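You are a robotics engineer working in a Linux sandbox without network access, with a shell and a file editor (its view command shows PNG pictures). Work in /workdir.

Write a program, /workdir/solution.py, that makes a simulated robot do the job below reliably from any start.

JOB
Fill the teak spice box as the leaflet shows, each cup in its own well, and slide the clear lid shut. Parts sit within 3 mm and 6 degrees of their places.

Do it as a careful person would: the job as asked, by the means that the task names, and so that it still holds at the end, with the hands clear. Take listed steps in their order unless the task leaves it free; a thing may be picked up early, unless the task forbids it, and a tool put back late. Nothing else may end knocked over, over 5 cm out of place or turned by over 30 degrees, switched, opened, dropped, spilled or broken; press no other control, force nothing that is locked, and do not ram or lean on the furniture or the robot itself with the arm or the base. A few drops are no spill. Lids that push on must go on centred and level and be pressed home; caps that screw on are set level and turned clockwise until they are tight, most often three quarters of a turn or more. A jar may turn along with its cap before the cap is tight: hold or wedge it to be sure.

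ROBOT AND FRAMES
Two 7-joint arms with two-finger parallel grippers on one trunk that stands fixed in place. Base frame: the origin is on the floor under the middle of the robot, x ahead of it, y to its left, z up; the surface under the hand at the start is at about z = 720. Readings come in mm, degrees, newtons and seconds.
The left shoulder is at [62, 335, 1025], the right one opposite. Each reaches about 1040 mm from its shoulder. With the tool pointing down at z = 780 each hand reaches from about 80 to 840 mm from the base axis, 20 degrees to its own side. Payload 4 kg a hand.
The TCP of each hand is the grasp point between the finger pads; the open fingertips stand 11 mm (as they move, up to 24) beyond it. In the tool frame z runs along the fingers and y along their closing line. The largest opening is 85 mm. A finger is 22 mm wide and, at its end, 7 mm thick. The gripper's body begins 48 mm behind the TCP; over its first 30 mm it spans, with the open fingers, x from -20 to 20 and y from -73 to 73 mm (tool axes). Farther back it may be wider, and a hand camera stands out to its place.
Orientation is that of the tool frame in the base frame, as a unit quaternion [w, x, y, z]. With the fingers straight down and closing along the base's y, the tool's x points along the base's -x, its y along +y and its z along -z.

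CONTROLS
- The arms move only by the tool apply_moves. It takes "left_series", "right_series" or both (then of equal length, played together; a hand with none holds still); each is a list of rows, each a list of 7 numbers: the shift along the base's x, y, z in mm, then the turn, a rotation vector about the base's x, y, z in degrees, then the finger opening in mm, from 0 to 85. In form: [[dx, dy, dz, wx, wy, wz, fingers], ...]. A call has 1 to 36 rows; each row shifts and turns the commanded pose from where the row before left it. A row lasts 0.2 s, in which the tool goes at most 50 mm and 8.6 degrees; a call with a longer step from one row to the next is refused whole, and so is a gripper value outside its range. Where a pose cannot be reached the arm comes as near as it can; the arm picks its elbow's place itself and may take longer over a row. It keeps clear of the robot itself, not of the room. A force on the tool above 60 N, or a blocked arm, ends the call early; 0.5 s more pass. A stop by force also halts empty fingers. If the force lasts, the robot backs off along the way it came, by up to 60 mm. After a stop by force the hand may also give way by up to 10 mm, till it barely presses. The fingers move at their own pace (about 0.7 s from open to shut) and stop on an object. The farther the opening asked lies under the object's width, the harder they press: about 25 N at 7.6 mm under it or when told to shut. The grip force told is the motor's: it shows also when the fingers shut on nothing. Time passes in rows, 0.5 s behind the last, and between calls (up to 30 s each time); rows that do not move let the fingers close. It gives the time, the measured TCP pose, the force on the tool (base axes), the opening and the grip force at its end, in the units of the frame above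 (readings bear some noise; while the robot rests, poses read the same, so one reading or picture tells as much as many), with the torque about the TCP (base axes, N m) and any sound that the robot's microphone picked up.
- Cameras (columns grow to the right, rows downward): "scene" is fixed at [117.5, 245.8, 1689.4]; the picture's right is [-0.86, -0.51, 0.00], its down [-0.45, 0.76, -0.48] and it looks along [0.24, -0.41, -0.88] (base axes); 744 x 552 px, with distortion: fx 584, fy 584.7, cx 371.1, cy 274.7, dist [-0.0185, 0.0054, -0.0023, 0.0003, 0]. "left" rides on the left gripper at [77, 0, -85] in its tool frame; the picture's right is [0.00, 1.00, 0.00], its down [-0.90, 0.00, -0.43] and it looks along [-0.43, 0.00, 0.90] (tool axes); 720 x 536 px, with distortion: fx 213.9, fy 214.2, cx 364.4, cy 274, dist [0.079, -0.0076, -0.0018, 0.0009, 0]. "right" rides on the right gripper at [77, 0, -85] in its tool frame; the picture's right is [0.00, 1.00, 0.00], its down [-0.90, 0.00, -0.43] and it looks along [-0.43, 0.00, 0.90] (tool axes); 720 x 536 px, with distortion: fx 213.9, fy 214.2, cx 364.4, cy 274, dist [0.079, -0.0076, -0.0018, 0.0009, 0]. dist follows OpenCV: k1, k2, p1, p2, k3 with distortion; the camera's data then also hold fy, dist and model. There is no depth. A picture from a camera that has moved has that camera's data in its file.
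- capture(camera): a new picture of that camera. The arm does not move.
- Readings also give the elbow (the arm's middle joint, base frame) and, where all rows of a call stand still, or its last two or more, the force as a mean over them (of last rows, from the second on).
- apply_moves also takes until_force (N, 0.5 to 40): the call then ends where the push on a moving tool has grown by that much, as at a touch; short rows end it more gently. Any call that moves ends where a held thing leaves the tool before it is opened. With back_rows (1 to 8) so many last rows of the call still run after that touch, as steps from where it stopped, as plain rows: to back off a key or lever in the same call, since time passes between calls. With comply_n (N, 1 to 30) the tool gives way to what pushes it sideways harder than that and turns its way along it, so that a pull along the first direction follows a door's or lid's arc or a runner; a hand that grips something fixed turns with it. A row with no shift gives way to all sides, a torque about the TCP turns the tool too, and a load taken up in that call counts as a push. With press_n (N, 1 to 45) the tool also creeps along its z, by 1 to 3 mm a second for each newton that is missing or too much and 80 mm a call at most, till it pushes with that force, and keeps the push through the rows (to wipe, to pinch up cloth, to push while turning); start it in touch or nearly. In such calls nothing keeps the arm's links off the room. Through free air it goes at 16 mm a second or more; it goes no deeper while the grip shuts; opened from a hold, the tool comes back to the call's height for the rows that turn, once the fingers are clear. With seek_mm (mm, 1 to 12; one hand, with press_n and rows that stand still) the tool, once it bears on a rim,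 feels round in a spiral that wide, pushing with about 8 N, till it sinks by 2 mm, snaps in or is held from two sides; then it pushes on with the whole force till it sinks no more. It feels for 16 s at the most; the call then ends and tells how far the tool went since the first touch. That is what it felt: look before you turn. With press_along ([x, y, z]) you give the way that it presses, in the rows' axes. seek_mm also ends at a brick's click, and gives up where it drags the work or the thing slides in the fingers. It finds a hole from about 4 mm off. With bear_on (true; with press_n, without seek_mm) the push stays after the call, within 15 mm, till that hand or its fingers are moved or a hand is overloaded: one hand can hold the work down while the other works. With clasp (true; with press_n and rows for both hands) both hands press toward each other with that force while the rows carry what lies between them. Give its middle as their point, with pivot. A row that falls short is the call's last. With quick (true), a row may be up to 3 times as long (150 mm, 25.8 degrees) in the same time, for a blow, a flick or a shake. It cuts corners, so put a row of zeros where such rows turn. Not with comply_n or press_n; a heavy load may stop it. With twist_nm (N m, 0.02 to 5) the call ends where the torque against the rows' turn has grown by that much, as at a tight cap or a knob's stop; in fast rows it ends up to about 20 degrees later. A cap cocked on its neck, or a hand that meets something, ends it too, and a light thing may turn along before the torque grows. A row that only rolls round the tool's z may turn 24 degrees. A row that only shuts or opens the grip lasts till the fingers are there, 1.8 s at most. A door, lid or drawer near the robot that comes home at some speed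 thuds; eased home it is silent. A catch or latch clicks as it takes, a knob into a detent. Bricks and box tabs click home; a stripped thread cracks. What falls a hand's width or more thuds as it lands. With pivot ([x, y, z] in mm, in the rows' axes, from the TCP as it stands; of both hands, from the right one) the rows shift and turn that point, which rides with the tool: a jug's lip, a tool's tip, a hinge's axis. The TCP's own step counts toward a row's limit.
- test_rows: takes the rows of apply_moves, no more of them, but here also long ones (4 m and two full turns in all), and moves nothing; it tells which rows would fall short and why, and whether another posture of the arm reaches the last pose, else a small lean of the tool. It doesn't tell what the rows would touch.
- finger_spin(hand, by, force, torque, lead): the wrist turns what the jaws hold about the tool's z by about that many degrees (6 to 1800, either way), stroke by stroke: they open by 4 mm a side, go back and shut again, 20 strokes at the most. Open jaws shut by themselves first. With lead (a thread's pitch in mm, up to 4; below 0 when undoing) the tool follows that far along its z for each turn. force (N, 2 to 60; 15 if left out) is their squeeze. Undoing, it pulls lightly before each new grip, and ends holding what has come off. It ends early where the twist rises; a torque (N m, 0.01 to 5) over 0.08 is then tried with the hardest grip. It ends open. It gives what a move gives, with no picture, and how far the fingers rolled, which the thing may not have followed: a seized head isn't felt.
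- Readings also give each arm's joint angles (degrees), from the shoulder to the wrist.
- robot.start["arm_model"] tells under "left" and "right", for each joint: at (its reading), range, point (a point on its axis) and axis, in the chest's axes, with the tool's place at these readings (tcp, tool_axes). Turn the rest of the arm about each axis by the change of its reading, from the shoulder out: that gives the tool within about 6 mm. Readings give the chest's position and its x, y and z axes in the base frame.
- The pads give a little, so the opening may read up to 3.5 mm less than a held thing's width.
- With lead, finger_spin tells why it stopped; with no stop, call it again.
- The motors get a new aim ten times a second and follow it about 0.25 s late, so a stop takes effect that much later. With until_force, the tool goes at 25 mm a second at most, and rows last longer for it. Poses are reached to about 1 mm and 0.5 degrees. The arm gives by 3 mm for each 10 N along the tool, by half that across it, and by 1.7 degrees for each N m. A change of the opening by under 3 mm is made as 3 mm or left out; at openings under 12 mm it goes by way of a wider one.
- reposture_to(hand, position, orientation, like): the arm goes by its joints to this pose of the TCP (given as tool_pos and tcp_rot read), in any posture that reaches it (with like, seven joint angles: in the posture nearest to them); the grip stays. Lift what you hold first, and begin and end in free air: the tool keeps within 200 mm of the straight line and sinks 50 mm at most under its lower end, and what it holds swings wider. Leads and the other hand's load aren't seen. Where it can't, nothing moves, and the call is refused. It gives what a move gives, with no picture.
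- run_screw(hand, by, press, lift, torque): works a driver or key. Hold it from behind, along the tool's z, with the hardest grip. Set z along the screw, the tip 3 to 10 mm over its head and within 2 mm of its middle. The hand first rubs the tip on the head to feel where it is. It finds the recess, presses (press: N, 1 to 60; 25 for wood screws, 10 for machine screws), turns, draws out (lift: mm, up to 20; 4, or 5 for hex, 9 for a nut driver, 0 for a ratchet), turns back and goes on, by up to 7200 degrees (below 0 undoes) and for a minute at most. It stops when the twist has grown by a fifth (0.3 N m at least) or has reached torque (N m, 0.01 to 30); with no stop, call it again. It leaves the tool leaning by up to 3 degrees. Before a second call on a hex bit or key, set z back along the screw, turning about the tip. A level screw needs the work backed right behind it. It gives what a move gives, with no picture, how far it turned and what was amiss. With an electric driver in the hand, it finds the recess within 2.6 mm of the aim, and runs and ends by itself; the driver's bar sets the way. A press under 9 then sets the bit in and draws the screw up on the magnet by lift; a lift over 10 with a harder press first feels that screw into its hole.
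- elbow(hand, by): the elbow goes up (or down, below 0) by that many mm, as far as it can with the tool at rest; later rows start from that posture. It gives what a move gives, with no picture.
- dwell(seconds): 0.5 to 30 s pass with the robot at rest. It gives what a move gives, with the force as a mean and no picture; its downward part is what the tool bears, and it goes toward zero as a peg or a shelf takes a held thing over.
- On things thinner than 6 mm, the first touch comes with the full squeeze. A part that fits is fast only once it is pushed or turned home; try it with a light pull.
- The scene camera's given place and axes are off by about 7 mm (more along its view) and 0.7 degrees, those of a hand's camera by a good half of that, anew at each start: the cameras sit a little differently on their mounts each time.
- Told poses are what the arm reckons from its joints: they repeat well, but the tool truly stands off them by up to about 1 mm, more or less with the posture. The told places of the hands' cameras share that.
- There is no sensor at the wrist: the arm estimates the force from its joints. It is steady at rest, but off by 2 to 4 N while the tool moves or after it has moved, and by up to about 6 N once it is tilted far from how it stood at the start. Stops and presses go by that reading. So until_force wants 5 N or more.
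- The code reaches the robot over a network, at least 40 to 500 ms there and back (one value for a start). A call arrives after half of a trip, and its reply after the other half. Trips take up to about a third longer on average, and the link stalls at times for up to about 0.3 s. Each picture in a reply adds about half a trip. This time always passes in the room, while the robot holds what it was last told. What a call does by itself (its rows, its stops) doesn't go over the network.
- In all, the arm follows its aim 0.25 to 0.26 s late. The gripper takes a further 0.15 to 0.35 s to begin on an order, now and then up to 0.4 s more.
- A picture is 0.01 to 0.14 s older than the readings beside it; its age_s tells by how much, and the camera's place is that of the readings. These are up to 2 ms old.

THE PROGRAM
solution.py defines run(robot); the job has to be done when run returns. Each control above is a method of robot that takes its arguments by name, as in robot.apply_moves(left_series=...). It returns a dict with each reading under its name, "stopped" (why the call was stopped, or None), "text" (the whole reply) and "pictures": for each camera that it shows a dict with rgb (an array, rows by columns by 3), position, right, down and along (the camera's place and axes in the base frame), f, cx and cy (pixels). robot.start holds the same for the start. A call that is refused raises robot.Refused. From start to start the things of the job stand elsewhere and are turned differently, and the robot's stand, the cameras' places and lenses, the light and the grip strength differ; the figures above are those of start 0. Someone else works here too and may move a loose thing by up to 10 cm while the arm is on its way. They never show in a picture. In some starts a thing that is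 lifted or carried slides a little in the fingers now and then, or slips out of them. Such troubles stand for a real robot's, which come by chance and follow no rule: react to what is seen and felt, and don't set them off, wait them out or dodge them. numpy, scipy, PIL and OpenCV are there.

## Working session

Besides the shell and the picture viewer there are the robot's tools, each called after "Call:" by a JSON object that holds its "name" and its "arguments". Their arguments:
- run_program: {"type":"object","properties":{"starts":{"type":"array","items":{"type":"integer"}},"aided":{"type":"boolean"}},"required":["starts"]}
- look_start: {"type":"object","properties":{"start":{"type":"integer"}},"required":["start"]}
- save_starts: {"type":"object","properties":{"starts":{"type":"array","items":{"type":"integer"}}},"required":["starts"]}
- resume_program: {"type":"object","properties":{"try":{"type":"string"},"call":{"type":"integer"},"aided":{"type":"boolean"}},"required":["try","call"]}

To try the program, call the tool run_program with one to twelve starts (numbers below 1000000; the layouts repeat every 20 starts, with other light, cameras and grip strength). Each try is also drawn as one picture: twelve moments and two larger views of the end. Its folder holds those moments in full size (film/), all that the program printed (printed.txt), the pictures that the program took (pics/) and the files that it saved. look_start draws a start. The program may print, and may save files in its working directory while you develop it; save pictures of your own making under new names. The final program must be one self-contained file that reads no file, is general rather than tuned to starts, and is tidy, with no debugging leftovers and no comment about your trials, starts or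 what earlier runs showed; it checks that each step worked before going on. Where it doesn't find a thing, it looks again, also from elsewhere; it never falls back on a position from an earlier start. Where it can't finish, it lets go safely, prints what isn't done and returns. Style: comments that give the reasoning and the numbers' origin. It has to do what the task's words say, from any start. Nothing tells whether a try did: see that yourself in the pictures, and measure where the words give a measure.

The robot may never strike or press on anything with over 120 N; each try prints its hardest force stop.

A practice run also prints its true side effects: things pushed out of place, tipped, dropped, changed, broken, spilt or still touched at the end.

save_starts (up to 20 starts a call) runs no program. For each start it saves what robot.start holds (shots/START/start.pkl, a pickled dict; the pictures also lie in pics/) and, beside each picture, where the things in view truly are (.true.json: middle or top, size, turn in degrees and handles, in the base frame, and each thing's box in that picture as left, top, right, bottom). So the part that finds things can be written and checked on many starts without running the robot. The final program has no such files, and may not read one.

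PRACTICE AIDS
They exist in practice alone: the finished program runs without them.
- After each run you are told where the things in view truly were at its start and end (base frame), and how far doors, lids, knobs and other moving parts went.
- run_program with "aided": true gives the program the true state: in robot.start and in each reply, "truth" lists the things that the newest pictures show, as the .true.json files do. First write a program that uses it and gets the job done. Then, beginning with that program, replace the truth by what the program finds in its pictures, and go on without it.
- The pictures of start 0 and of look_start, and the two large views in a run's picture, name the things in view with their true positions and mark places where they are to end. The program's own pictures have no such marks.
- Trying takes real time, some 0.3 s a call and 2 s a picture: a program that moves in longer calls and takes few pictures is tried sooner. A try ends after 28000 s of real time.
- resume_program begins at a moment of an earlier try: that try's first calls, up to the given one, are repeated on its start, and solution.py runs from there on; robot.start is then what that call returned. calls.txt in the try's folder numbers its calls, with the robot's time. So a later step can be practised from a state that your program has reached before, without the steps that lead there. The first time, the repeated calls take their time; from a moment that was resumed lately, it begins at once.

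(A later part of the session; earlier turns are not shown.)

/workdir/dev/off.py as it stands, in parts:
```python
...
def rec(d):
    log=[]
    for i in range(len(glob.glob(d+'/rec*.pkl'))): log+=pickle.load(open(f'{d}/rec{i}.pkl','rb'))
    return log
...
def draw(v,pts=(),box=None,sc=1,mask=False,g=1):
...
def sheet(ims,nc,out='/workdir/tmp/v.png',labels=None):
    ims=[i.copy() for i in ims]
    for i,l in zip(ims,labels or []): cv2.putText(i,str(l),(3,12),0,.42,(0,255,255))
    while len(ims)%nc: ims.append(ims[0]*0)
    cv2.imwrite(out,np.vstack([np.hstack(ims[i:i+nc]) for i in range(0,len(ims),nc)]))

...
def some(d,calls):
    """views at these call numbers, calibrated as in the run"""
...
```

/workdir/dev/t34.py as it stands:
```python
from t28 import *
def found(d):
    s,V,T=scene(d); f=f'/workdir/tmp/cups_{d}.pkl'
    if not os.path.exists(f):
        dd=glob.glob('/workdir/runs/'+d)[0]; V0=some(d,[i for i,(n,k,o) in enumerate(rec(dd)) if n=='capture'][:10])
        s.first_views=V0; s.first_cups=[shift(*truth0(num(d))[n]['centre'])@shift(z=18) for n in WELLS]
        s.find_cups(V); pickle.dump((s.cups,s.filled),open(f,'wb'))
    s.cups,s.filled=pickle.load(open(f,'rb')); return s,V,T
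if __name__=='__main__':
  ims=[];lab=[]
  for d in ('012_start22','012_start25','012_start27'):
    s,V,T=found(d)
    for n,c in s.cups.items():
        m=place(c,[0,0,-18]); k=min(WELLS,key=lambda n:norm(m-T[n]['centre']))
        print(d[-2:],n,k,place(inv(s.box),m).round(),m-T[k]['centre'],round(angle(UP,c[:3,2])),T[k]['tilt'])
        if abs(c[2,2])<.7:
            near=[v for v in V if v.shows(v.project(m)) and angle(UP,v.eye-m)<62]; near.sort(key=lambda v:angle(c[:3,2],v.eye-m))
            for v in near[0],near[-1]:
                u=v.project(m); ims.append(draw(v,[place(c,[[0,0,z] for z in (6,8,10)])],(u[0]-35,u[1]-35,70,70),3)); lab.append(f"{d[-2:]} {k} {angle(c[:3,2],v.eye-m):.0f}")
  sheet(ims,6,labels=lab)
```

```bash
cd /workdir; ls runs | tail -14; grep -nE "SETBACK|relay|fallen|cup refit|plan " runs/018_start63/log.txt | cut -c1-170 | tail -50; cat dev/calls.py dev/t23.py dev/crop.py
```

```text
014_start42
014_start45
014_start47
014_start48
014_start50
014_start54
015_start45
016_start45
017_start45
018_start60
018_start63
018_start66
018_start69
018_start75
123:[170] cup refit 0.47 [ 0.4  0.5 -0. ] 90.00
124:[172] SETBACK a finger met something on its way down
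147:[206] fallen 0.40 [ 300.7 -200.3  742.7] [-0.  1. -0.]
148:[206] fallen 0.17 [477.7 -54.7 776.9] [ 0.2  0.7 -0.7]
149:[206] fallen 0.15 [286.3 -53.9 743.8] [0.5 0.9 0. ]
150:[206] relay urad right 20.40 61.00 [-16.3 -30.5   0. ] [-11.5   3.5   2.8] [ 290. -200.  756.] [0. 0. 1.]
152:[210] cup refit 0.43 [ 1.2  0.  -0. ] 90.00
154:[213] cup refit 0.46 [ 0.9  0.1 -0. ] 90.00
155:[215] SETBACK a finger met something on its way down
181:[252] plan urad left 10.37 58.00 10.00 -135.00
183:[256] cup refit 0.29 [ 1.1 -0.6  5.1] 40.96
184:[258] cup refit 0.25 [1.  0.5 4.6] 37.84
185:[258] SETBACK the cup is not where it was
206:[288] fallen 0.43 [ 300.9 -200.3  742.9] [0. 1. 0.]
207:[288] fallen 0.39 [ 301.4 -200.   744.5] [-0.  1.  0.]
208:[288] fallen 0.24 [429.3 139.2 751.6] [ 0.1  0.5 -0.9]
209:[288] fallen 0.16 [475.9 -52.9 772.2] [ 0.2  0.8 -0.6]
210:[288] relay urad right 20.58 61.00 [-16.3 -30.5   0. ] [-11.5   3.5   2.8] [ 290. -200.  756.] [0. 0. 1.]
212:[292] cup refit 0.47 [ 0.9  0.5 -0. ] 90.00
213:[294] cup refit 0.45 [ 0.7  0.5 -0. ] 90.00
214:[296] SETBACK a finger met something on its way down
239:[330] fallen 0.39 [ 301.  -200.7  742.7] [ 0.  1. -0.]
240:[330] fallen 0.28 [ 315.1 -192.7  753.1] [ 0.5 -0.6  0.6]
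241:[330] fallen 0.17 [274.7 199.9 741.5] [ 0.1 -0.7  0.7]
242:[330] relay urad right 21.07 61.00 [-16.3 -30.5   0. ] [-11.5   3.5   2.8] [ 290. -200.  756.] [0. 0. 1.]
244:[334] cup refit 0.47 [ 0.9  0.2 -0. ] 90.00
245:[336] cup refit 0.47 [ 0.3  0.2 -0. ] 90.00
246:[338] SETBACK a finger met something on its way down
273:[375] plan urad left 10.51 58.00 10.00 -135.00
275:[379] cup refit 0.29 [2.9 2.3 6.2] 41.30
276:[379] SETBACK the cup is not where it was
297:[407] fallen 0.41 [ 300.8 -200.5  742.8] [0. 1. 0.]
298:[407] fallen 0.40 [ 301.3 -200.2  743.7] [ 0.  1. -0.]
299:[407] fallen 0.26 [430.5 139.9 750.3] [ 0.2  0.4 -0.9]
300:[407] fallen 0.22 [476.2 -55.2 771.2] [ 0.2  0.7 -0.7]
301:[407] relay urad right 20.69 61.00 [-16.3 -30.5   0. ] [-11.5   3.5   2.8] [ 290. -200.  756.] [0. 0. 1.]
302:[409] cup refit 0.48 [ 1.   0.5 -0. ] 90.00
304:[412] cup refit 0.47 [ 0.9  0.4 -0. ] 90.00
305:[414] SETBACK a finger met something on its way down
330:[449] fallen 0.39 [ 300.7 -200.7  742.7] [ 0.  1. -0.]
331:[449] fallen 0.19 [ 415.5 -130.8  733.5] [0.  0.2 1. ]
332:[449] fallen 0.17 [476.8 -65.4 765.4] [ 0.3 -0.8  0.6]
333:[449] fallen 0.12 [273.7 195.4 747.6] [-0.8  0.6  0.1]
334:[449] relay urad right 20.71 61.00 [-16.3 -30.5   0. ] [-11.5   3.5   2.8] [ 290. -200.  756.] [0. 0. 1.]
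335:[452] cup refit 0.48 [ 1.   0.4 -0. ] 90.00
337:[455] cup refit 0.46 [ 0.9  0.3 -0. ] 90.00
339:[458] SETBACK a finger met something on its way down
363:[490] plan urad left 10.51 58.00 10.00 -135.00
365:[495] cup refit 0.29 [3.5 1.8 7. ] 40.91
366:[495] SETBACK the cup is not where it was
from off import *
d=glob.glob('/workdir/runs/'+sys.argv[1]+'*')[-1]; log=rec(d); a,b=int(sys.argv[2]),int(sys.argv[3])
for i,(n,k,o) in enumerate(log):
    if a<=i<=b:
        if n=='capture': print(i,'capture',k['camera']); continue
        s='left' if 'left_series' in k or k.get('hand')=='left' else 'right'
        if s+'_tool_pos' not in o: print(i,n,o.get('text')); continue
        print(i,n[:5],s[0],len(k.get(s+'_series',[])),{x:k[x] for x in k if 'series' not in x} or '','t',o['time_s'],np.round(o[s+'_tool_pos'],1),'q',np.round(o[s+'_joint angles']).astype(int),'el',np.round(o[s+'_elbow']).astype(int),'F',np.round(o[s+'_ft_force'],1),'op',o[s+'_opening'],o['stopped'] or '')
from off import *
d=glob.glob('/workdir/runs/'+sys.argv[1]+'*')[-1]; name=sys.argv[2]; last=None
for i,(n,k,o) in enumerate(rec(d)):
    T=short(o.get('truth',[]))
    if name in T:
        s=(T[name]['centre'],T[name]['tilt'])
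        if s!=last: print(i,s,place(inv(shift(*T['box']['centre'][:2],728.6)@turn(z=T['box']['yaw'])),s[0]).round() if 'box' in T else '')
        last=s
from off import *
# crop.py RUN name a b : crops of a thing in the captures between calls a and b
def crops(run,name,a,b,r=35,sc=3,n=6):
    d=glob.glob('/workdir/runs/'+run+'*')[-1]; caps=[i for i,(k,_,o) in enumerate(rec(d)) if k=='capture' and a<=i<=b]
    V=[v for v in some(d,caps) if name in v.truth]; ims=[];lab=[]
    V=[v for v in V if v.shows(v.project(np.array(v.truth[name]['centre'])))]
    for v in sorted(sorted(V,key=lambda v:angle(UP,v.eye-v.truth[name]['centre']))[:n],key=lambda v:v.call):
        p=np.array(v.truth[name]['centre']); c=v.project(p); ims.append(draw(v,[],(c[0]-r,c[1]-r,2*r,2*r),sc)); lab.append(f"{v.call} {name} {v.truth[name]['tilt']} a{angle(UP,v.eye-p):.0f}")
    return ims,lab
if __name__=='__main__':
    ims,lab=crops(sys.argv[1],sys.argv[2],int(sys.argv[3]),int(sys.argv[4])); sheet(ims,6,labels=lab)
```

```bash
cd /workdir/dev; cat off.py; python3 calls.py 018_start63 165 174; python3 calls.py 018_start63 208 217; python3 t23.py 018_start63 urad; sed -n 160,182p ../runs/018_start63/log.txt | cut -c1-200
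```

```text
import pickle,glob,json,os,sys,time
import numpy as np, cv2
np.set_printoptions(suppress=True,precision=2,linewidth=170)
src=''.join(open(f).read() for f in sorted(glob.glob('/workdir/dev/p[0-9]_*.py')))
open('/workdir/tmp/all.py','w').write(src)
exec(compile(src,'/workdir/tmp/all.py','exec'))
def unpack(o):
    o=dict(o)
    if o.get('pictures'): o['pictures']={c:{**p,'rgb':cv2.imdecode(p['rgb'],1)} for c,p in o['pictures'].items()}
    return o
def rec(d):
    log=[]
    for i in range(len(glob.glob(d+'/rec*.pkl'))): log+=pickle.load(open(f'{d}/rec{i}.pkl','rb'))
    return log
def short(tr): return {t['name'].split()[0] if 'cup' in t['name'] else t['name'].split()[-1]:t for t in tr}
def truth0(n):
    T={}
    for c in('scene','left','right'): T.update(short(json.load(open(f'/workdir/shots/{n%20}/pics/000_{c}.true.json'))['things']))
    T.setdefault('leaflet',dict(centre=[799,-156,853],yaw=-82)); return T
class Fake: pass
def views(d):
    log=rec(d); r=Fake(); r.start=unpack(log[0][2]); rd=dict(r.start); H={s:Hand(r,s,rd) for s in('left','right')}
    V=[View(r.start['pictures'][s],H[s]) for s in H]
    for v in V: v.truth=short(r.start.get('truth',[])); v.call=0
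    for i,(n,k,o) in enumerate(log[1:],1):
        if n=='capture':
            v=View(unpack(o)['pictures'][k['camera']],H[k['camera']]); v.truth=short(o.get('truth',[])); v.call=i; V.append(v)
        else: rd.update(o)
    return V,H
def shot(n):
    r=Fake(); r.start=pickle.load(open(f'/workdir/shots/{n}/start.pkl','rb')); rd=dict(r.start); H={s:Hand(r,s,rd) for s in('left','right')}
    return [View(r.start['pictures'][s],H[s]) for s in H],H
def num(d): return int(d.split('start')[-1].split('_')[0].strip('/'))
def draw(v,pts=(),box=None,sc=1,mask=False,g=1):
    im=((v.rgb[...,::-1]/255.)**g*255).astype(np.uint8).copy(); x0=y0=0
    if mask: im[cv2.morphologyEx(v.clear,cv2.MORPH_GRADIENT,np.ones((2,2),np.uint8))>0]=(0,255,0)
    if box is not None:
        x0,y0,w,h=[int(b) for b in box]; im=cv2.warpAffine(im,np.float32([[1,0,-x0],[0,1,-y0]]),(w,h))
    im=cv2.resize(im,None,fx=sc,fy=sc,interpolation=cv2.INTER_CUBIC if sc>1 else cv2.INTER_AREA)
    for P,c in zip(pts,[(0,255,0),(255,0,255),(255,255,0),(0,255,255),(255,0,0)]*9):
        for u in (v.project(P).reshape(-1,2)-[x0,y0]+.5)*sc-.5: cv2.circle(im,(int(round(u[0])),int(round(u[1]))),1,c,-1)
    return np.ascontiguousarray(im[::-1,::-1])
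def sheet(ims,nc,out='/workdir/tmp/v.png',labels=None):
    ims=[i.copy() for i in ims]
    for i,l in zip(ims,labels or []): cv2.putText(i,str(l),(3,12),0,.42,(0,255,255))
    while len(ims)%nc: ims.append(ims[0]*0)
    cv2.imwrite(out,np.vstack([np.hstack(ims[i:i+nc]) for i in range(0,len(ims),nc)]))

def cal(d):
    V,H=views(d); T=truth0(num(d))
    box=shift(*T['box']['centre'][:2],728.6)@turn(z=T['box']['yaw'])
    for s in('left','right'):
        vs=[v for v in V[:8] if v.hand is H[s]]
        calibrate(H[s],vs); b=calibrate(H[s],vs,box)
    for v in V: v.remount()
    return V,H,T,b
RUNS=sorted(glob.glob('/workdir/runs/007_*'))

exec(open('/workdir/dev/rec.py').read().split('_R = []')[0]); _R=[]; _LOGF=sys.stdout
def some(d,calls):
    """views at these call numbers, calibrated as in the run"""
    d=glob.glob('/workdir/runs/'+d+'*')[-1] if not d.startswith('/') else d
    log=rec(d); r=Fake(); r.start=unpack(log[0][2]); rd=dict(r.start); H={s:Hand(r,s,rd) for s in('left','right')}; V={}; first=[]
    for i,(n,k,o) in enumerate(log[1:],1):
        if n=='capture':
            if i in calls or len(first)<6:
                v=View(unpack(o)['pictures'][k['camera']],H[k['camera']]); v.truth=short(o.get('truth',[])); v.call=i
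                if i in calls: V[i]=v
                if len(first)<6:
                    first.append(v)
                    if len(first)==6:
                        f=d+'/mount.pkl'
                        if not os.path.exists(f):
                            T=truth0(num(d)); box=shift(*T['box']['centre'][:2],728.6)@turn(z=T['box']['yaw'])
                            for h in H.values(): vs=[w for w in first if w.hand is h]; calibrate(h,vs); calibrate(h,vs,box)
                            pickle.dump({s:H[s].mount_error for s in H},open(f,'wb'))
                        for s,m in pickle.load(open(f,'rb')).items(): H[s].mount_error=m
                        for w in first: w.remount()
        else: rd.update(o)
    return [V[i] for i in calls]
def logged(d,word):
    d=glob.glob('/workdir/runs/'+d+'*')[-1] if not d.startswith('/') else d
    return [(int(l[1:l.index(']')]),l.strip()) for l in open(d+'/log.txt') if word in l]
165 apply r 21  t 355.3 [ 410.2 -569.1  979.3] q [ -1  20  35  99  -2  61 -74] el [ 206 -339 1419] F [0.8 0.1 0.6] op 85.2 
166 capture right
167 apply r 11  t 388.7 [ 300.3 -179.3  858.3] q [  72   48   13  106   23   76 -140] el [ 163  -34 1306] F [ 0.1 -2.4  2.4] op 61.2 
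168 capture right
169 apply r 4  t 390.5 [ 314.  -175.1  807.3] q [  71   55   13  103   23   71 -141] el [ 180   -6 1265] F [-0.3 -2.4  4.4] op 61.2 
170 capture right
171 apply r 2  t 392.0 [ 310.6 -175.9  794.5] q [  71   57   13  103   23   70 -142] el [ 180    1 1255] F [ 0.1 -2.6  2.8] op 61.2 
172 apply r 10 {'until_force': 6.0} t 394.8 [ 301.5 -179.8  756. ] q [  72   61   13  104   22   65 -144] el [ 182   19 1225] F [ 0.9 -1.6  3. ] op 61.2 stopped in row 10 (right hand): the force on the tool changed by as much as was asked; the commanded pose now lies on the row's line, as far along as the tool got
173 apply r 1  t 395.7 [ 301.6 -179.8  756. ] q [  72   61   13  103   22   66 -144] el [ 182   19 1225] F [ 1.  -1.4  2.9] op 61.2 
174 apply r 1  t 397.0 [ 301.6 -179.8  756. ] q [  72   61   13  103   22   66 -144] el [ 182   19 1225] F [ 1.  -1.6  2.8] op 66.4 
208 apply r 2  t 495.4 [ 300.4 -179.4  858.7] q [  86   52   34  107   12   71 -124] el [  88    2 1282] F [ 1.4 -2.6  4.2] op 61.2 
209 elbow r 0 {'hand': 'right', 'by': 200} t 497.2 [ 300.5 -179.5  858.9] q [  72   48   12  106   24   76 -140] el [ 164  -36 1307] F [ 0.9 -2.   3.1] op 61.2 
210 capture right
211 apply r 4  t 499.0 [ 315.8 -175.2  807.2] q [  70   55   12  102   24   72 -141] el [ 186   -7 1263] F [ 1.2 -1.9  2.8] op 61.2 
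212 apply r 2  t 500.2 [ 314.  -175.7  808.3] q [  70   55   12  103   24   72 -141] el [ 185   -9 1266] F [ 1.5 -1.6  3.1] op 61.2 
213 capture right
214 apply r 2  t 501.6 [ 310.3 -176.6  795.1] q [  70   56   12  104   24   70 -142] el [ 183   -1 1257] F [ 2.  -1.9  4.3] op 61.2 
215 apply r 10 {'until_force': 6.0} t 504.5 [ 301.1 -180.7  755.6] q [  71   61   11  104   24   65 -145] el [ 187   16 1227] F [ 1.1 -1.   5. ] op 61.2 stopped in row 10 (right hand): the force on the tool changed by as much as was asked; the commanded pose now lies on the row's line, as far along as the tool got
216 apply r 1  t 505.4 [ 301.2 -180.7  755.6] q [  71   61   11  104   24   66 -145] el [ 187   16 1227] F [ 1.3 -0.9  4.8] op 61.2 
217 apply r 1  t 506.7 [ 301.2 -180.7  755.6] q [  71   61   11  104   24   66 -145] el [ 187   16 1227] F [ 1.2 -1.1  4.9] op 66.4 
0 ([608.0, -17.0, 738.0], 0) [-128.  169.    9.]
91 ([608.0, -16.0, 753.0], 0) [-129.  169.   24.]
92 ([527.0, -229.0, 821.0], 0) [76. 70. 92.]
93 ([527.0, -229.0, 820.0], 0) [76. 70. 91.]
94 ([494.0, -255.0, 759.0], 90) [99. 34. 30.]
131 ([493.0, -254.0, 759.0], 90) [98. 34. 30.]
132 ([493.0, -254.0, 759.0], 88) [98. 34. 30.]
133 ([493.0, -253.0, 773.0], 88) [97. 34. 44.]
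134 ([293.0, -200.0, 770.0], 90) [  27. -161.   41.]
135 ([293.0, -201.0, 742.0], 90) [  28. -161.   13.]
136 ([302.0, -201.0, 742.0], 90) [  29. -152.   13.]
[252] box support (0.82 0.81) [-0.  -0.1  0.6] 0.02
[252] board 0.54
[252] leaflet 0.61
[252] groove 0.23 [125.5  -0.6  49.1]
[252] lid 5 (0.55 0.11 0.11 0.10) [ 541.  -458.6  737.2]
[252] seated? turmeric 5 0.74 0.74 [-0.   1.  -0.8]
[252] seated? mustard 7 0.76 0.76 [ 0.5 -0.2  0. ]
[252] seated? chilli 6 0.72 0.72 [-0.2  0.4 -0.3]
[252] seated? urad 7 0.07 0.31 [ 5.   0.9 -0.6]
[252] seated? fennel 7 0.23 0.29 [-4.1  2.4  0.1]
[252] seated? lentil 7 0.14 0.47 [ 0.7 -0.1 -1.8]
[252] seated? cumin 6 0.14 0.34 [-4.3  0.4 -1.1]
[252] seated? coriander 7 0.12 0.36 [-2.6 -2.1 -1.7]
[252] cup 0.64 [282.5 -59.7 737.7] 1.04
[252] cup 0.52 [372.6 194.5 745.2] 3.02
[252] cup 0.51 [426.6 133.8 747.3] 1.56
[252] cup 0.45 [270.4 202.9 739.6] 5.76
[252] cup 0.40 [ 309.6 -200.3  741.9] 33.09
[252] lying? 0.38 0.42 [  28.5 -153.7   27.8]
[252] underside? urad 1.31 -0.02
[252] colours 8 {'tur': 1.1, 'mus': 0.4, 'chi': 0.3, 'len': 0.4, 'fen': 0.2, 'cor': 0.1, 'cum': 0.1, 'ura': 1.3}
[252] plan urad left 10.37 58.00 10.00 -135.00
[254] resync [-1.8 -1.2 -0.1] [-0.1 -0.1 -0.1]
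```

```bash
cd /workdir/dev; grep -nE "SETBACK|relay|cup refit|plan " ../runs/018_start69/log.txt | cut -c1-150 | awk '/SETBACK|relay/ || c>0 {print} ' | head -40; echo; grep -B14 "not in its well" ../runs/018_start69/log.txt | cut -c1-170;  grep -B11 "not in its well" ../runs/018_start60/log.txt | cut -c1-170
```

```text
67:[93] SETBACK TEST drop urad
94:[118] relay urad left 33.71 58.00 [  0. 135.   0.] [  9.2   0.  -31.7] [ 308. -220.  742.] [ 1. -0.  0.]
98:[129] SETBACK the left hand has no free way
127:[158] relay urad left 33.46 58.00 [  0. 135.   0.] [  9.2   0.  -31.7] [ 308. -220.  742.] [ 1. -0.  0.]
132:[170] SETBACK the left hand has no free way
158:[198] relay urad left 33.48 58.00 [  0. 135.   0.] [  9.2   0.  -31.7] [ 308. -220.  742.] [ 1. -0.  0.]
163:[210] SETBACK the left hand has no free way
190:[240] relay urad right 32.07 58.00 [   0. -135.    0.] [ -9.2   0.  -31.7] [ 290. -198.  742.] [-0. -1.  0.]
194:[251] SETBACK the right hand did not arrive: stopped in row 13 (right hand): the held thing left the tool; the commanded pose is now the measured 
222:[283] relay urad right 35.51 48.00 [ 0. 90.  0.] [ 18.   0. -18.] [ 290. -202.  742.] [-0.  1.  0.]
253:[328] SETBACK the cup is not where it was
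281:[362] SETBACK the cup is not where it was
308:[391] relay urad right 14.82 59.50 [ -8.2 -30.1   0. ] [-11.5   1.8   1.3] [ 290. -200.  756.] [0. 0. 1.]
376:[503] SETBACK TEST drop cumin
431:[570] SETBACK the urad is not in its well

[562] box support (0.64 0.64) [-0.  -0.2 -0. ] 0.13
[562] well touching -0.20 [-0.3  0. ] 0.41 [-0.2  0.   0.7]
[564] resync [ 0.4 -0.   1.2] [0.  0.1 0. ]
[566] seated? coriander 1 0.65 0.68 [ 0.1 -1.1  1.4]
[570] box support (0.65 0.65) [-0.1  0.  -0.4] -0.15
[570] seated? turmeric 2 0.76 0.77 [-0.   1.9  1.4]
[570] seated? mustard 2 0.69 0.71 [-0.4  0.9 -1.6]
[570] seated? chilli 2 0.75 0.75 [-0.6 -0.  -0.2]
[570] seated? urad 1 0.57 0.71 [-1.4  0.4  0.2]
[570] seated? fennel 1 0.75 0.77 [-0.8  1.5  1.4]
[570] seated? lentil 2 0.72 0.73 [ 0.3 -1.8  0.4]
[570] seated? cumin 2 0.72 0.72 [-1.  -0.4  0.7]
[570] seated? coriander 2 0.66 0.73 [-1.7  0.7  1.7]
[570] colours 7 {'tur': 2.1, 'mus': 1.1, 'chi': 0.8, 'fen': 0.7, 'len': 1.1, 'cum': 0.5, 'cor': 0.4}
[570] SETBACK the urad is not in its well
[416] seated? coriander 1 0.64 0.75 [-0.5 -0.6  1.9]
[420] box support (0.61 0.61) [ 0.7  0.3 -0.8] -0.05
[420] seated? turmeric 2 0.74 0.75 [1.5 1.  1. ]
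[420] seated? mustard 2 0.71 0.73 [-0.5  0.5 -1.8]
[420] seated? chilli 2 0.73 0.75 [-1.8  0.5 -0.8]
[420] seated? urad 1 0.54 0.70 [-2.6  1.3  0.1]
[420] seated? fennel 2 0.69 0.73 [0.5 1.3 1. ]
[420] seated? lentil 2 0.71 0.72 [-0.6 -1.4 -0.6]
[420] seated? cumin 2 0.72 0.73 [ 0.6 -1.4 -1.2]
[420] seated? coriander 2 0.64 0.72 [-1.5 -0.3  0.5]
[420] colours 7 {'tur': 2.1, 'mus': 1.1, 'chi': 0.7, 'fen': 0.8, 'len': 1.0, 'cum': 0.7, 'cor': 0.3}
[420] SETBACK the urad is not in its well
```

```bash
cd /workdir/dev; cat replay.py; cat t35.py
```

```text
from off import *
import off,io
def surveys(d):
    L=[c for c,l in logged(d,'] leaflet')]; log=rec(d); caps=[i for i,(k,_,o) in enumerate(log) if k=='capture']
    S=[[i for i in caps if i<=c][-10:] for c in L]
    if logged(d,'final'): S.append(caps[-10:])
    return S
def replay(d,only=None,verbose=False):
    s=Scene(); seen=set()
    for k,calls in enumerate(surveys(d)):
        if k and only and calls[-1] not in only: continue
        V=some(d,calls); T={}
        for v in V: T.update(v.truth)
        key=str([(T[n]['centre'],T[n]['tilt']) for n in WELLS if T[n]['tilt']>30])+str(k%3)
        if k and key in seen: continue
        seen.add(key); buf=off._LOGF=io.StringIO(); t0=time.time()
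        s.box=shift(*T['box']['centre'][:2],728.6)@turn(z=T['box']['yaw'])
        s.filled=[n for n in WELLS if norm(middle_of(s.well(n))-T[n]['centre'])<4 and T[n]['tilt']<5]
        s.refit_box(V)
        if not k: s.find_board(V); s.find_leaflet(V); s.find_lid(V)
        s.find_cups(V); bad=[]
        for n in WELLS:
            c=s.well(n) if n in s.filled else s.cups.get(n)
            if c is None: bad.append(f'MISSING {n} {T[n]["centre"]} {T[n]["tilt"]}'); continue
            m=min(WELLS,key=lambda m:norm(middle_of(c)-T[m]['centre'])); e=norm(middle_of(c)-T[m]['centre']); a=angle(UP,c[:3,2])
            if e>7 or (m!=n and T[m]['tilt']<40) or abs(a-T[m]['tilt'])>20: bad.append(f'WRONG {n}/{m} e={e:.0f} {a:.0f}/{T[m]["tilt"]}')
        print(d[-11:],calls[-1],[(n[:3],T[n]['tilt']) for n in WELLS if T[n]['tilt']>30],*bad,f'{time.time()-t0:.0f}s','|',' '.join(l.split()[1][0]+':'+','.join(l.split()[2:(3 if 'fallen' in l else 4 if 'lying' in l else 5)]) for l in buf.getvalue().split('\n') if any(w in l for w in('lying?','underside?','fallen'))),flush=True)
        if verbose: print(buf.getvalue())
    return s,V,T
if __name__=='__main__':
    for d in sys.argv[1:]: replay(glob.glob('/workdir/runs/'+d+'*')[0])
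from t34 import *
for d in sys.argv[1:]:
    s,V,T=found(d); hands=[V[0].hand,V[-1].hand]; c0=dict(s.cups)
    for n,c in c0.items():
        if c[2,2]>.7: continue
        s.cups=dict(c0); print(d[-2:],n,place(inv(s.box)@c,[0,0,-18]).round(),c[:3,2].round(1))
        for k in range(4):
            t0=time.time()
            try: o,ca,g=plan_relay(s,hands,n); print('   ->',o,ca.hand.side,round(ca.cost),ca.opening,lean_to(-ca.hold[:3,2]).round(),ca.hold[2,1].round(),g[:3,3],g[:3,2].round(),round(time.time()-t0),'s')
            except Setback as e: print('   ',e); break
            s.cups[o]=g@ca.spin@inv(ca.pick)@s.cups[o]
            if s.cups[n][2,2]>.7: break
```

```bash
cd /workdir/dev; python3 t23.py 018_start69 urad; python3 calls.py 018_start69 119 134 | cut -c1-200; sed -n 90,98p ../runs/018_start69/log.txt | cut -c1-160;  sed -n 240,253p ../runs/018_start69/log.txt | cut -c1-160; cat > t42.py <<'E'
from off import *
ims=[];lab=[]
for d,c in (('018_start69',570),('018_start60',420)):
    dd=glob.glob('/workdir/runs/'+d+'*')[-1]; caps=[i for i,(k,_,o) in enumerate(rec(dd)) if k=='capture' and i<=c][-2:]
    for v in some(dd,caps): ims.append(draw(v,[],None,1)); lab.append(f'{d} {v.call}')
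sheet(ims,2,labels=lab)
E
python3 t42.py
```

```text
0 ([610.0, 107.0, 738.0], 0) [-226.  172.    9.]
90 ([610.0, 107.0, 753.0], 0) [-226.  172.   24.]
91 ([552.0, -212.0, 820.0], 0) [87. 87. 91.]
92 ([638.0, -220.0, 738.0], 180) [102. 172.   9.]
129 ([638.0, -220.0, 753.0], 180) [102. 172.  24.]
131 ([638.0, -220.0, 830.0], 180) [102. 172. 101.]
132 ([631.0, -214.0, 738.0], 180) [ 96. 165.   9.]
170 ([631.0, -214.0, 754.0], 180) [ 96. 165.  25.]
171 ([632.0, -214.0, 754.0], 180) [ 96. 166.  25.]
172 ([631.0, -214.0, 830.0], 180) [ 96. 165. 101.]
173 ([632.0, -228.0, 738.0], 180) [110. 165.   9.]
209 ([631.0, -228.0, 738.0], 180) [110. 164.   9.]
210 ([631.0, -228.0, 753.0], 180) [110. 164.  24.]
212 ([631.0, -228.0, 830.0], 180) [110. 164. 101.]
213 ([632.0, -242.0, 738.0], 180) [124. 164.   9.]
250 ([632.0, -242.0, 753.0], 180) [124. 164.  24.]
251 ([496.0, -219.0, 764.0], 113) [89. 30. 35.]
252 ([495.0, -220.0, 764.0], 112) [90. 29. 35.]
292 ([494.0, -220.0, 779.0], 112) [90. 28. 50.]
293 ([291.0, -220.0, 767.0], 88) [  72. -174.   38.]
294 ([292.0, -220.0, 742.0], 88) [  72. -173.   13.]
295 ([297.0, -219.0, 742.0], 90) [  72. -168.   13.]
296 ([298.0, -219.0, 742.0], 90) [  72. -167.   13.]
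400 ([299.0, -221.0, 742.0], 90) [  74. -166.   13.]
401 ([303.0, -220.0, 756.0], 89) [  73. -162.   27.]
402 ([289.0, -198.0, 761.0], 6) [  50. -174.   32.]
403 ([289.0, -199.0, 761.0], 5) [  51. -174.   32.]
404 ([289.0, -199.0, 740.0], 5) [  51. -174.   11.]
405 ([289.0, -199.0, 738.0], 0) [  51. -174.    9.]
447 ([289.0, -200.0, 753.0], 0) [  52. -174.   24.]
448 ([498.0, -226.0, 811.0], 0) [96. 32. 82.]
450 ([498.0, -227.0, 773.0], 1) [97. 32. 44.]
451 ([498.0, -226.0, 755.0], 1) [96. 32. 26.]
453 ([498.0, -226.0, 755.0], 0) [96. 32. 26.]
119 apply r 3  t 243.8 [ 420.5 -580.2 1000.6] q [-12  21  32  91 -12  71  23] el [ 212 -368 1415] F [-0.4  0.7  1. ] op 85.1 
120 elbow r 0 {'hand': 'right', 'by': 200} t 245.4 [ 420.6 -580.4 1000.4] q [-28  20  10  91  -3  70  15] el [ 186 -402 1420] F [-1.2 -1.2  0. ] op 85.1 
121 apply l 13  t 248.7 [ 635.2 -210.8  856.9] q [ 29  58  -6  66 -50  32 -98] el [ 373  161 1250] F [-2.5  2.  -0.1] op 58.3 
122 capture left
123 apply l 4  t 250.2 [ 635.2 -212.   799.7] q [ 28  63 -10  66 -53  27 -91] el [ 395  161 1215] F [-2.1  2.5 -0.2] op 58.3 
124 apply l 2  t 251.1 [ 636.6 -213.   799.6] q [ 28  63 -10  66 -53  27 -92] el [ 395  160 1215] F [-1.9  2.5 -0.4] op 58.3 
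125 capture left
126 apply l 2  t 252.2 [ 636.7 -213.3  785.8] q [ 27  65 -11  66 -53  26 -90] el [ 400  160 1205] F [-3.2  3.4 -0.2] op 58.3 
127 apply l 8 {'until_force': 6.0} t 254.4 [ 636.8 -213.6  751.4] q [ 26  68 -14  66 -54  23 -86] el [ 413  162 1181] F [-1.6  2.4 -0.3] op 58.3 
128 apply l 1  t 256.3 [ 636.8 -213.6  751.7] q [ 26  68 -14  66 -54  23 -86] el [ 413  161 1181] F [-1.8  2.5 -0.3] op 44.0 
129 apply l 5  t 257.8 [ 636.5 -214.   766.9] q [ 27  67 -12  66 -54  24 -88] el [ 407  160 1192] F [-2.6  2.5  0.3] op 44.0 
130 apply l 1  t 258.6 [ 636.7 -213.9  766.8] q [ 27  67 -12  66 -54  24 -88] el [ 407  160 1192] F [-2.6  2.4  0.2] op 44.0 
131 apply l 5  t 260.2 [ 636.8 -213.2  843.9] q [ 29  59  -7  66 -51  31 -97] el [ 377  158 1242] F [-1.   2.2 -1. ] op 44.0 
132 apply l 1  t 261.6 [ 636.8 -213.2  844.1] q [ 29  59  -7  66 -51  31 -97] el [ 377  158 1242] F [-0.9  2.3 -0.5] op 48.8 
133 apply l 6  t 263.3 [ 636.7 -213.6  889. ] q [  31   55   -4   65  -49   35 -102] el [ 359  157 1265] F [-2.2  1.7  0.4] op 48.8 
134 apply l 31  t 270.1 [400.1  -9.6 931.2] q [ 14  32 -38  95  14  54  46] el [ 272  284 1385] F [-1.4  0.4 -0.7] op 85.1 
[118] colours 7 {'tur': 1.0, 'mus': 0.6, 'chi': 0.4, 'len': 0.4, 'cor': 0.1, 'fen': 0.2, 'cum': 1.2}
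[118] fallen 0.47 [ 637.9 -220.4  735.7] [-0.  0. -1.]
[118] fallen 0.34 [492.2 -93.9 759.5] [-0.2 -0.4  0.9]
[118] fallen 0.14 [489.3 -23.5 741.9] [-0.3 -0.5  0.8]
[118] relay urad left 33.71 58.00 [  0. 135.   0.] [  9.2   0.  -31.7] [ 308. -220.  742.] [ 1. -0.  0.]
[122] cup refit 0.42 [ 0.6 -1.5  0. ] 180.00
[123] resync [-0.8  0.7  0.5] [ 0.2  0.  -0.3]
[125] cup refit 0.32 [ 0.8 -2.   0. ] 180.00
[129] SETBACK the left hand has no free way
[323] seated? cumin 7 0.19 0.26 [14.3 -0.1  1.6]
[323] seated? coriander 4 0.25 0.44 [ 5.5 -1.  -0.5]
[323] cup 0.60 [439.1  47.3 747.8] 1.46
[323] cup 0.58 [284.4 180.8 736. ] 3.19
[323] cup 0.53 [340.1  97.  745.8] 2.42
[323] cup 0.46 [510.8 258.4 743.3] 23.95
[323] cup 0.43 [ 304.  -217.9  740.8] 29.15
[323] lying? 0.38 0.44 [  70.5 -169.7   28.2]
[323] underside? urad 1.50 -0.08
[323] colours 8 {'tur': 0.7, 'mus': 0.5, 'chi': 0.3, 'len': 0.4, 'cor': 0.1, 'fen': 0.1, 'cum': 0.5, 'ura': 1.5}
[323] plan urad left 10.46 58.00 10.00 -135.00
[324] resync [ 0.6 -0.8  1. ] [ 0.1 -0.1  0.1]
[328] cup refit 0.23 [6.9 0.5 5.6] 37.46
[328] SETBACK the cup is not where it was
```

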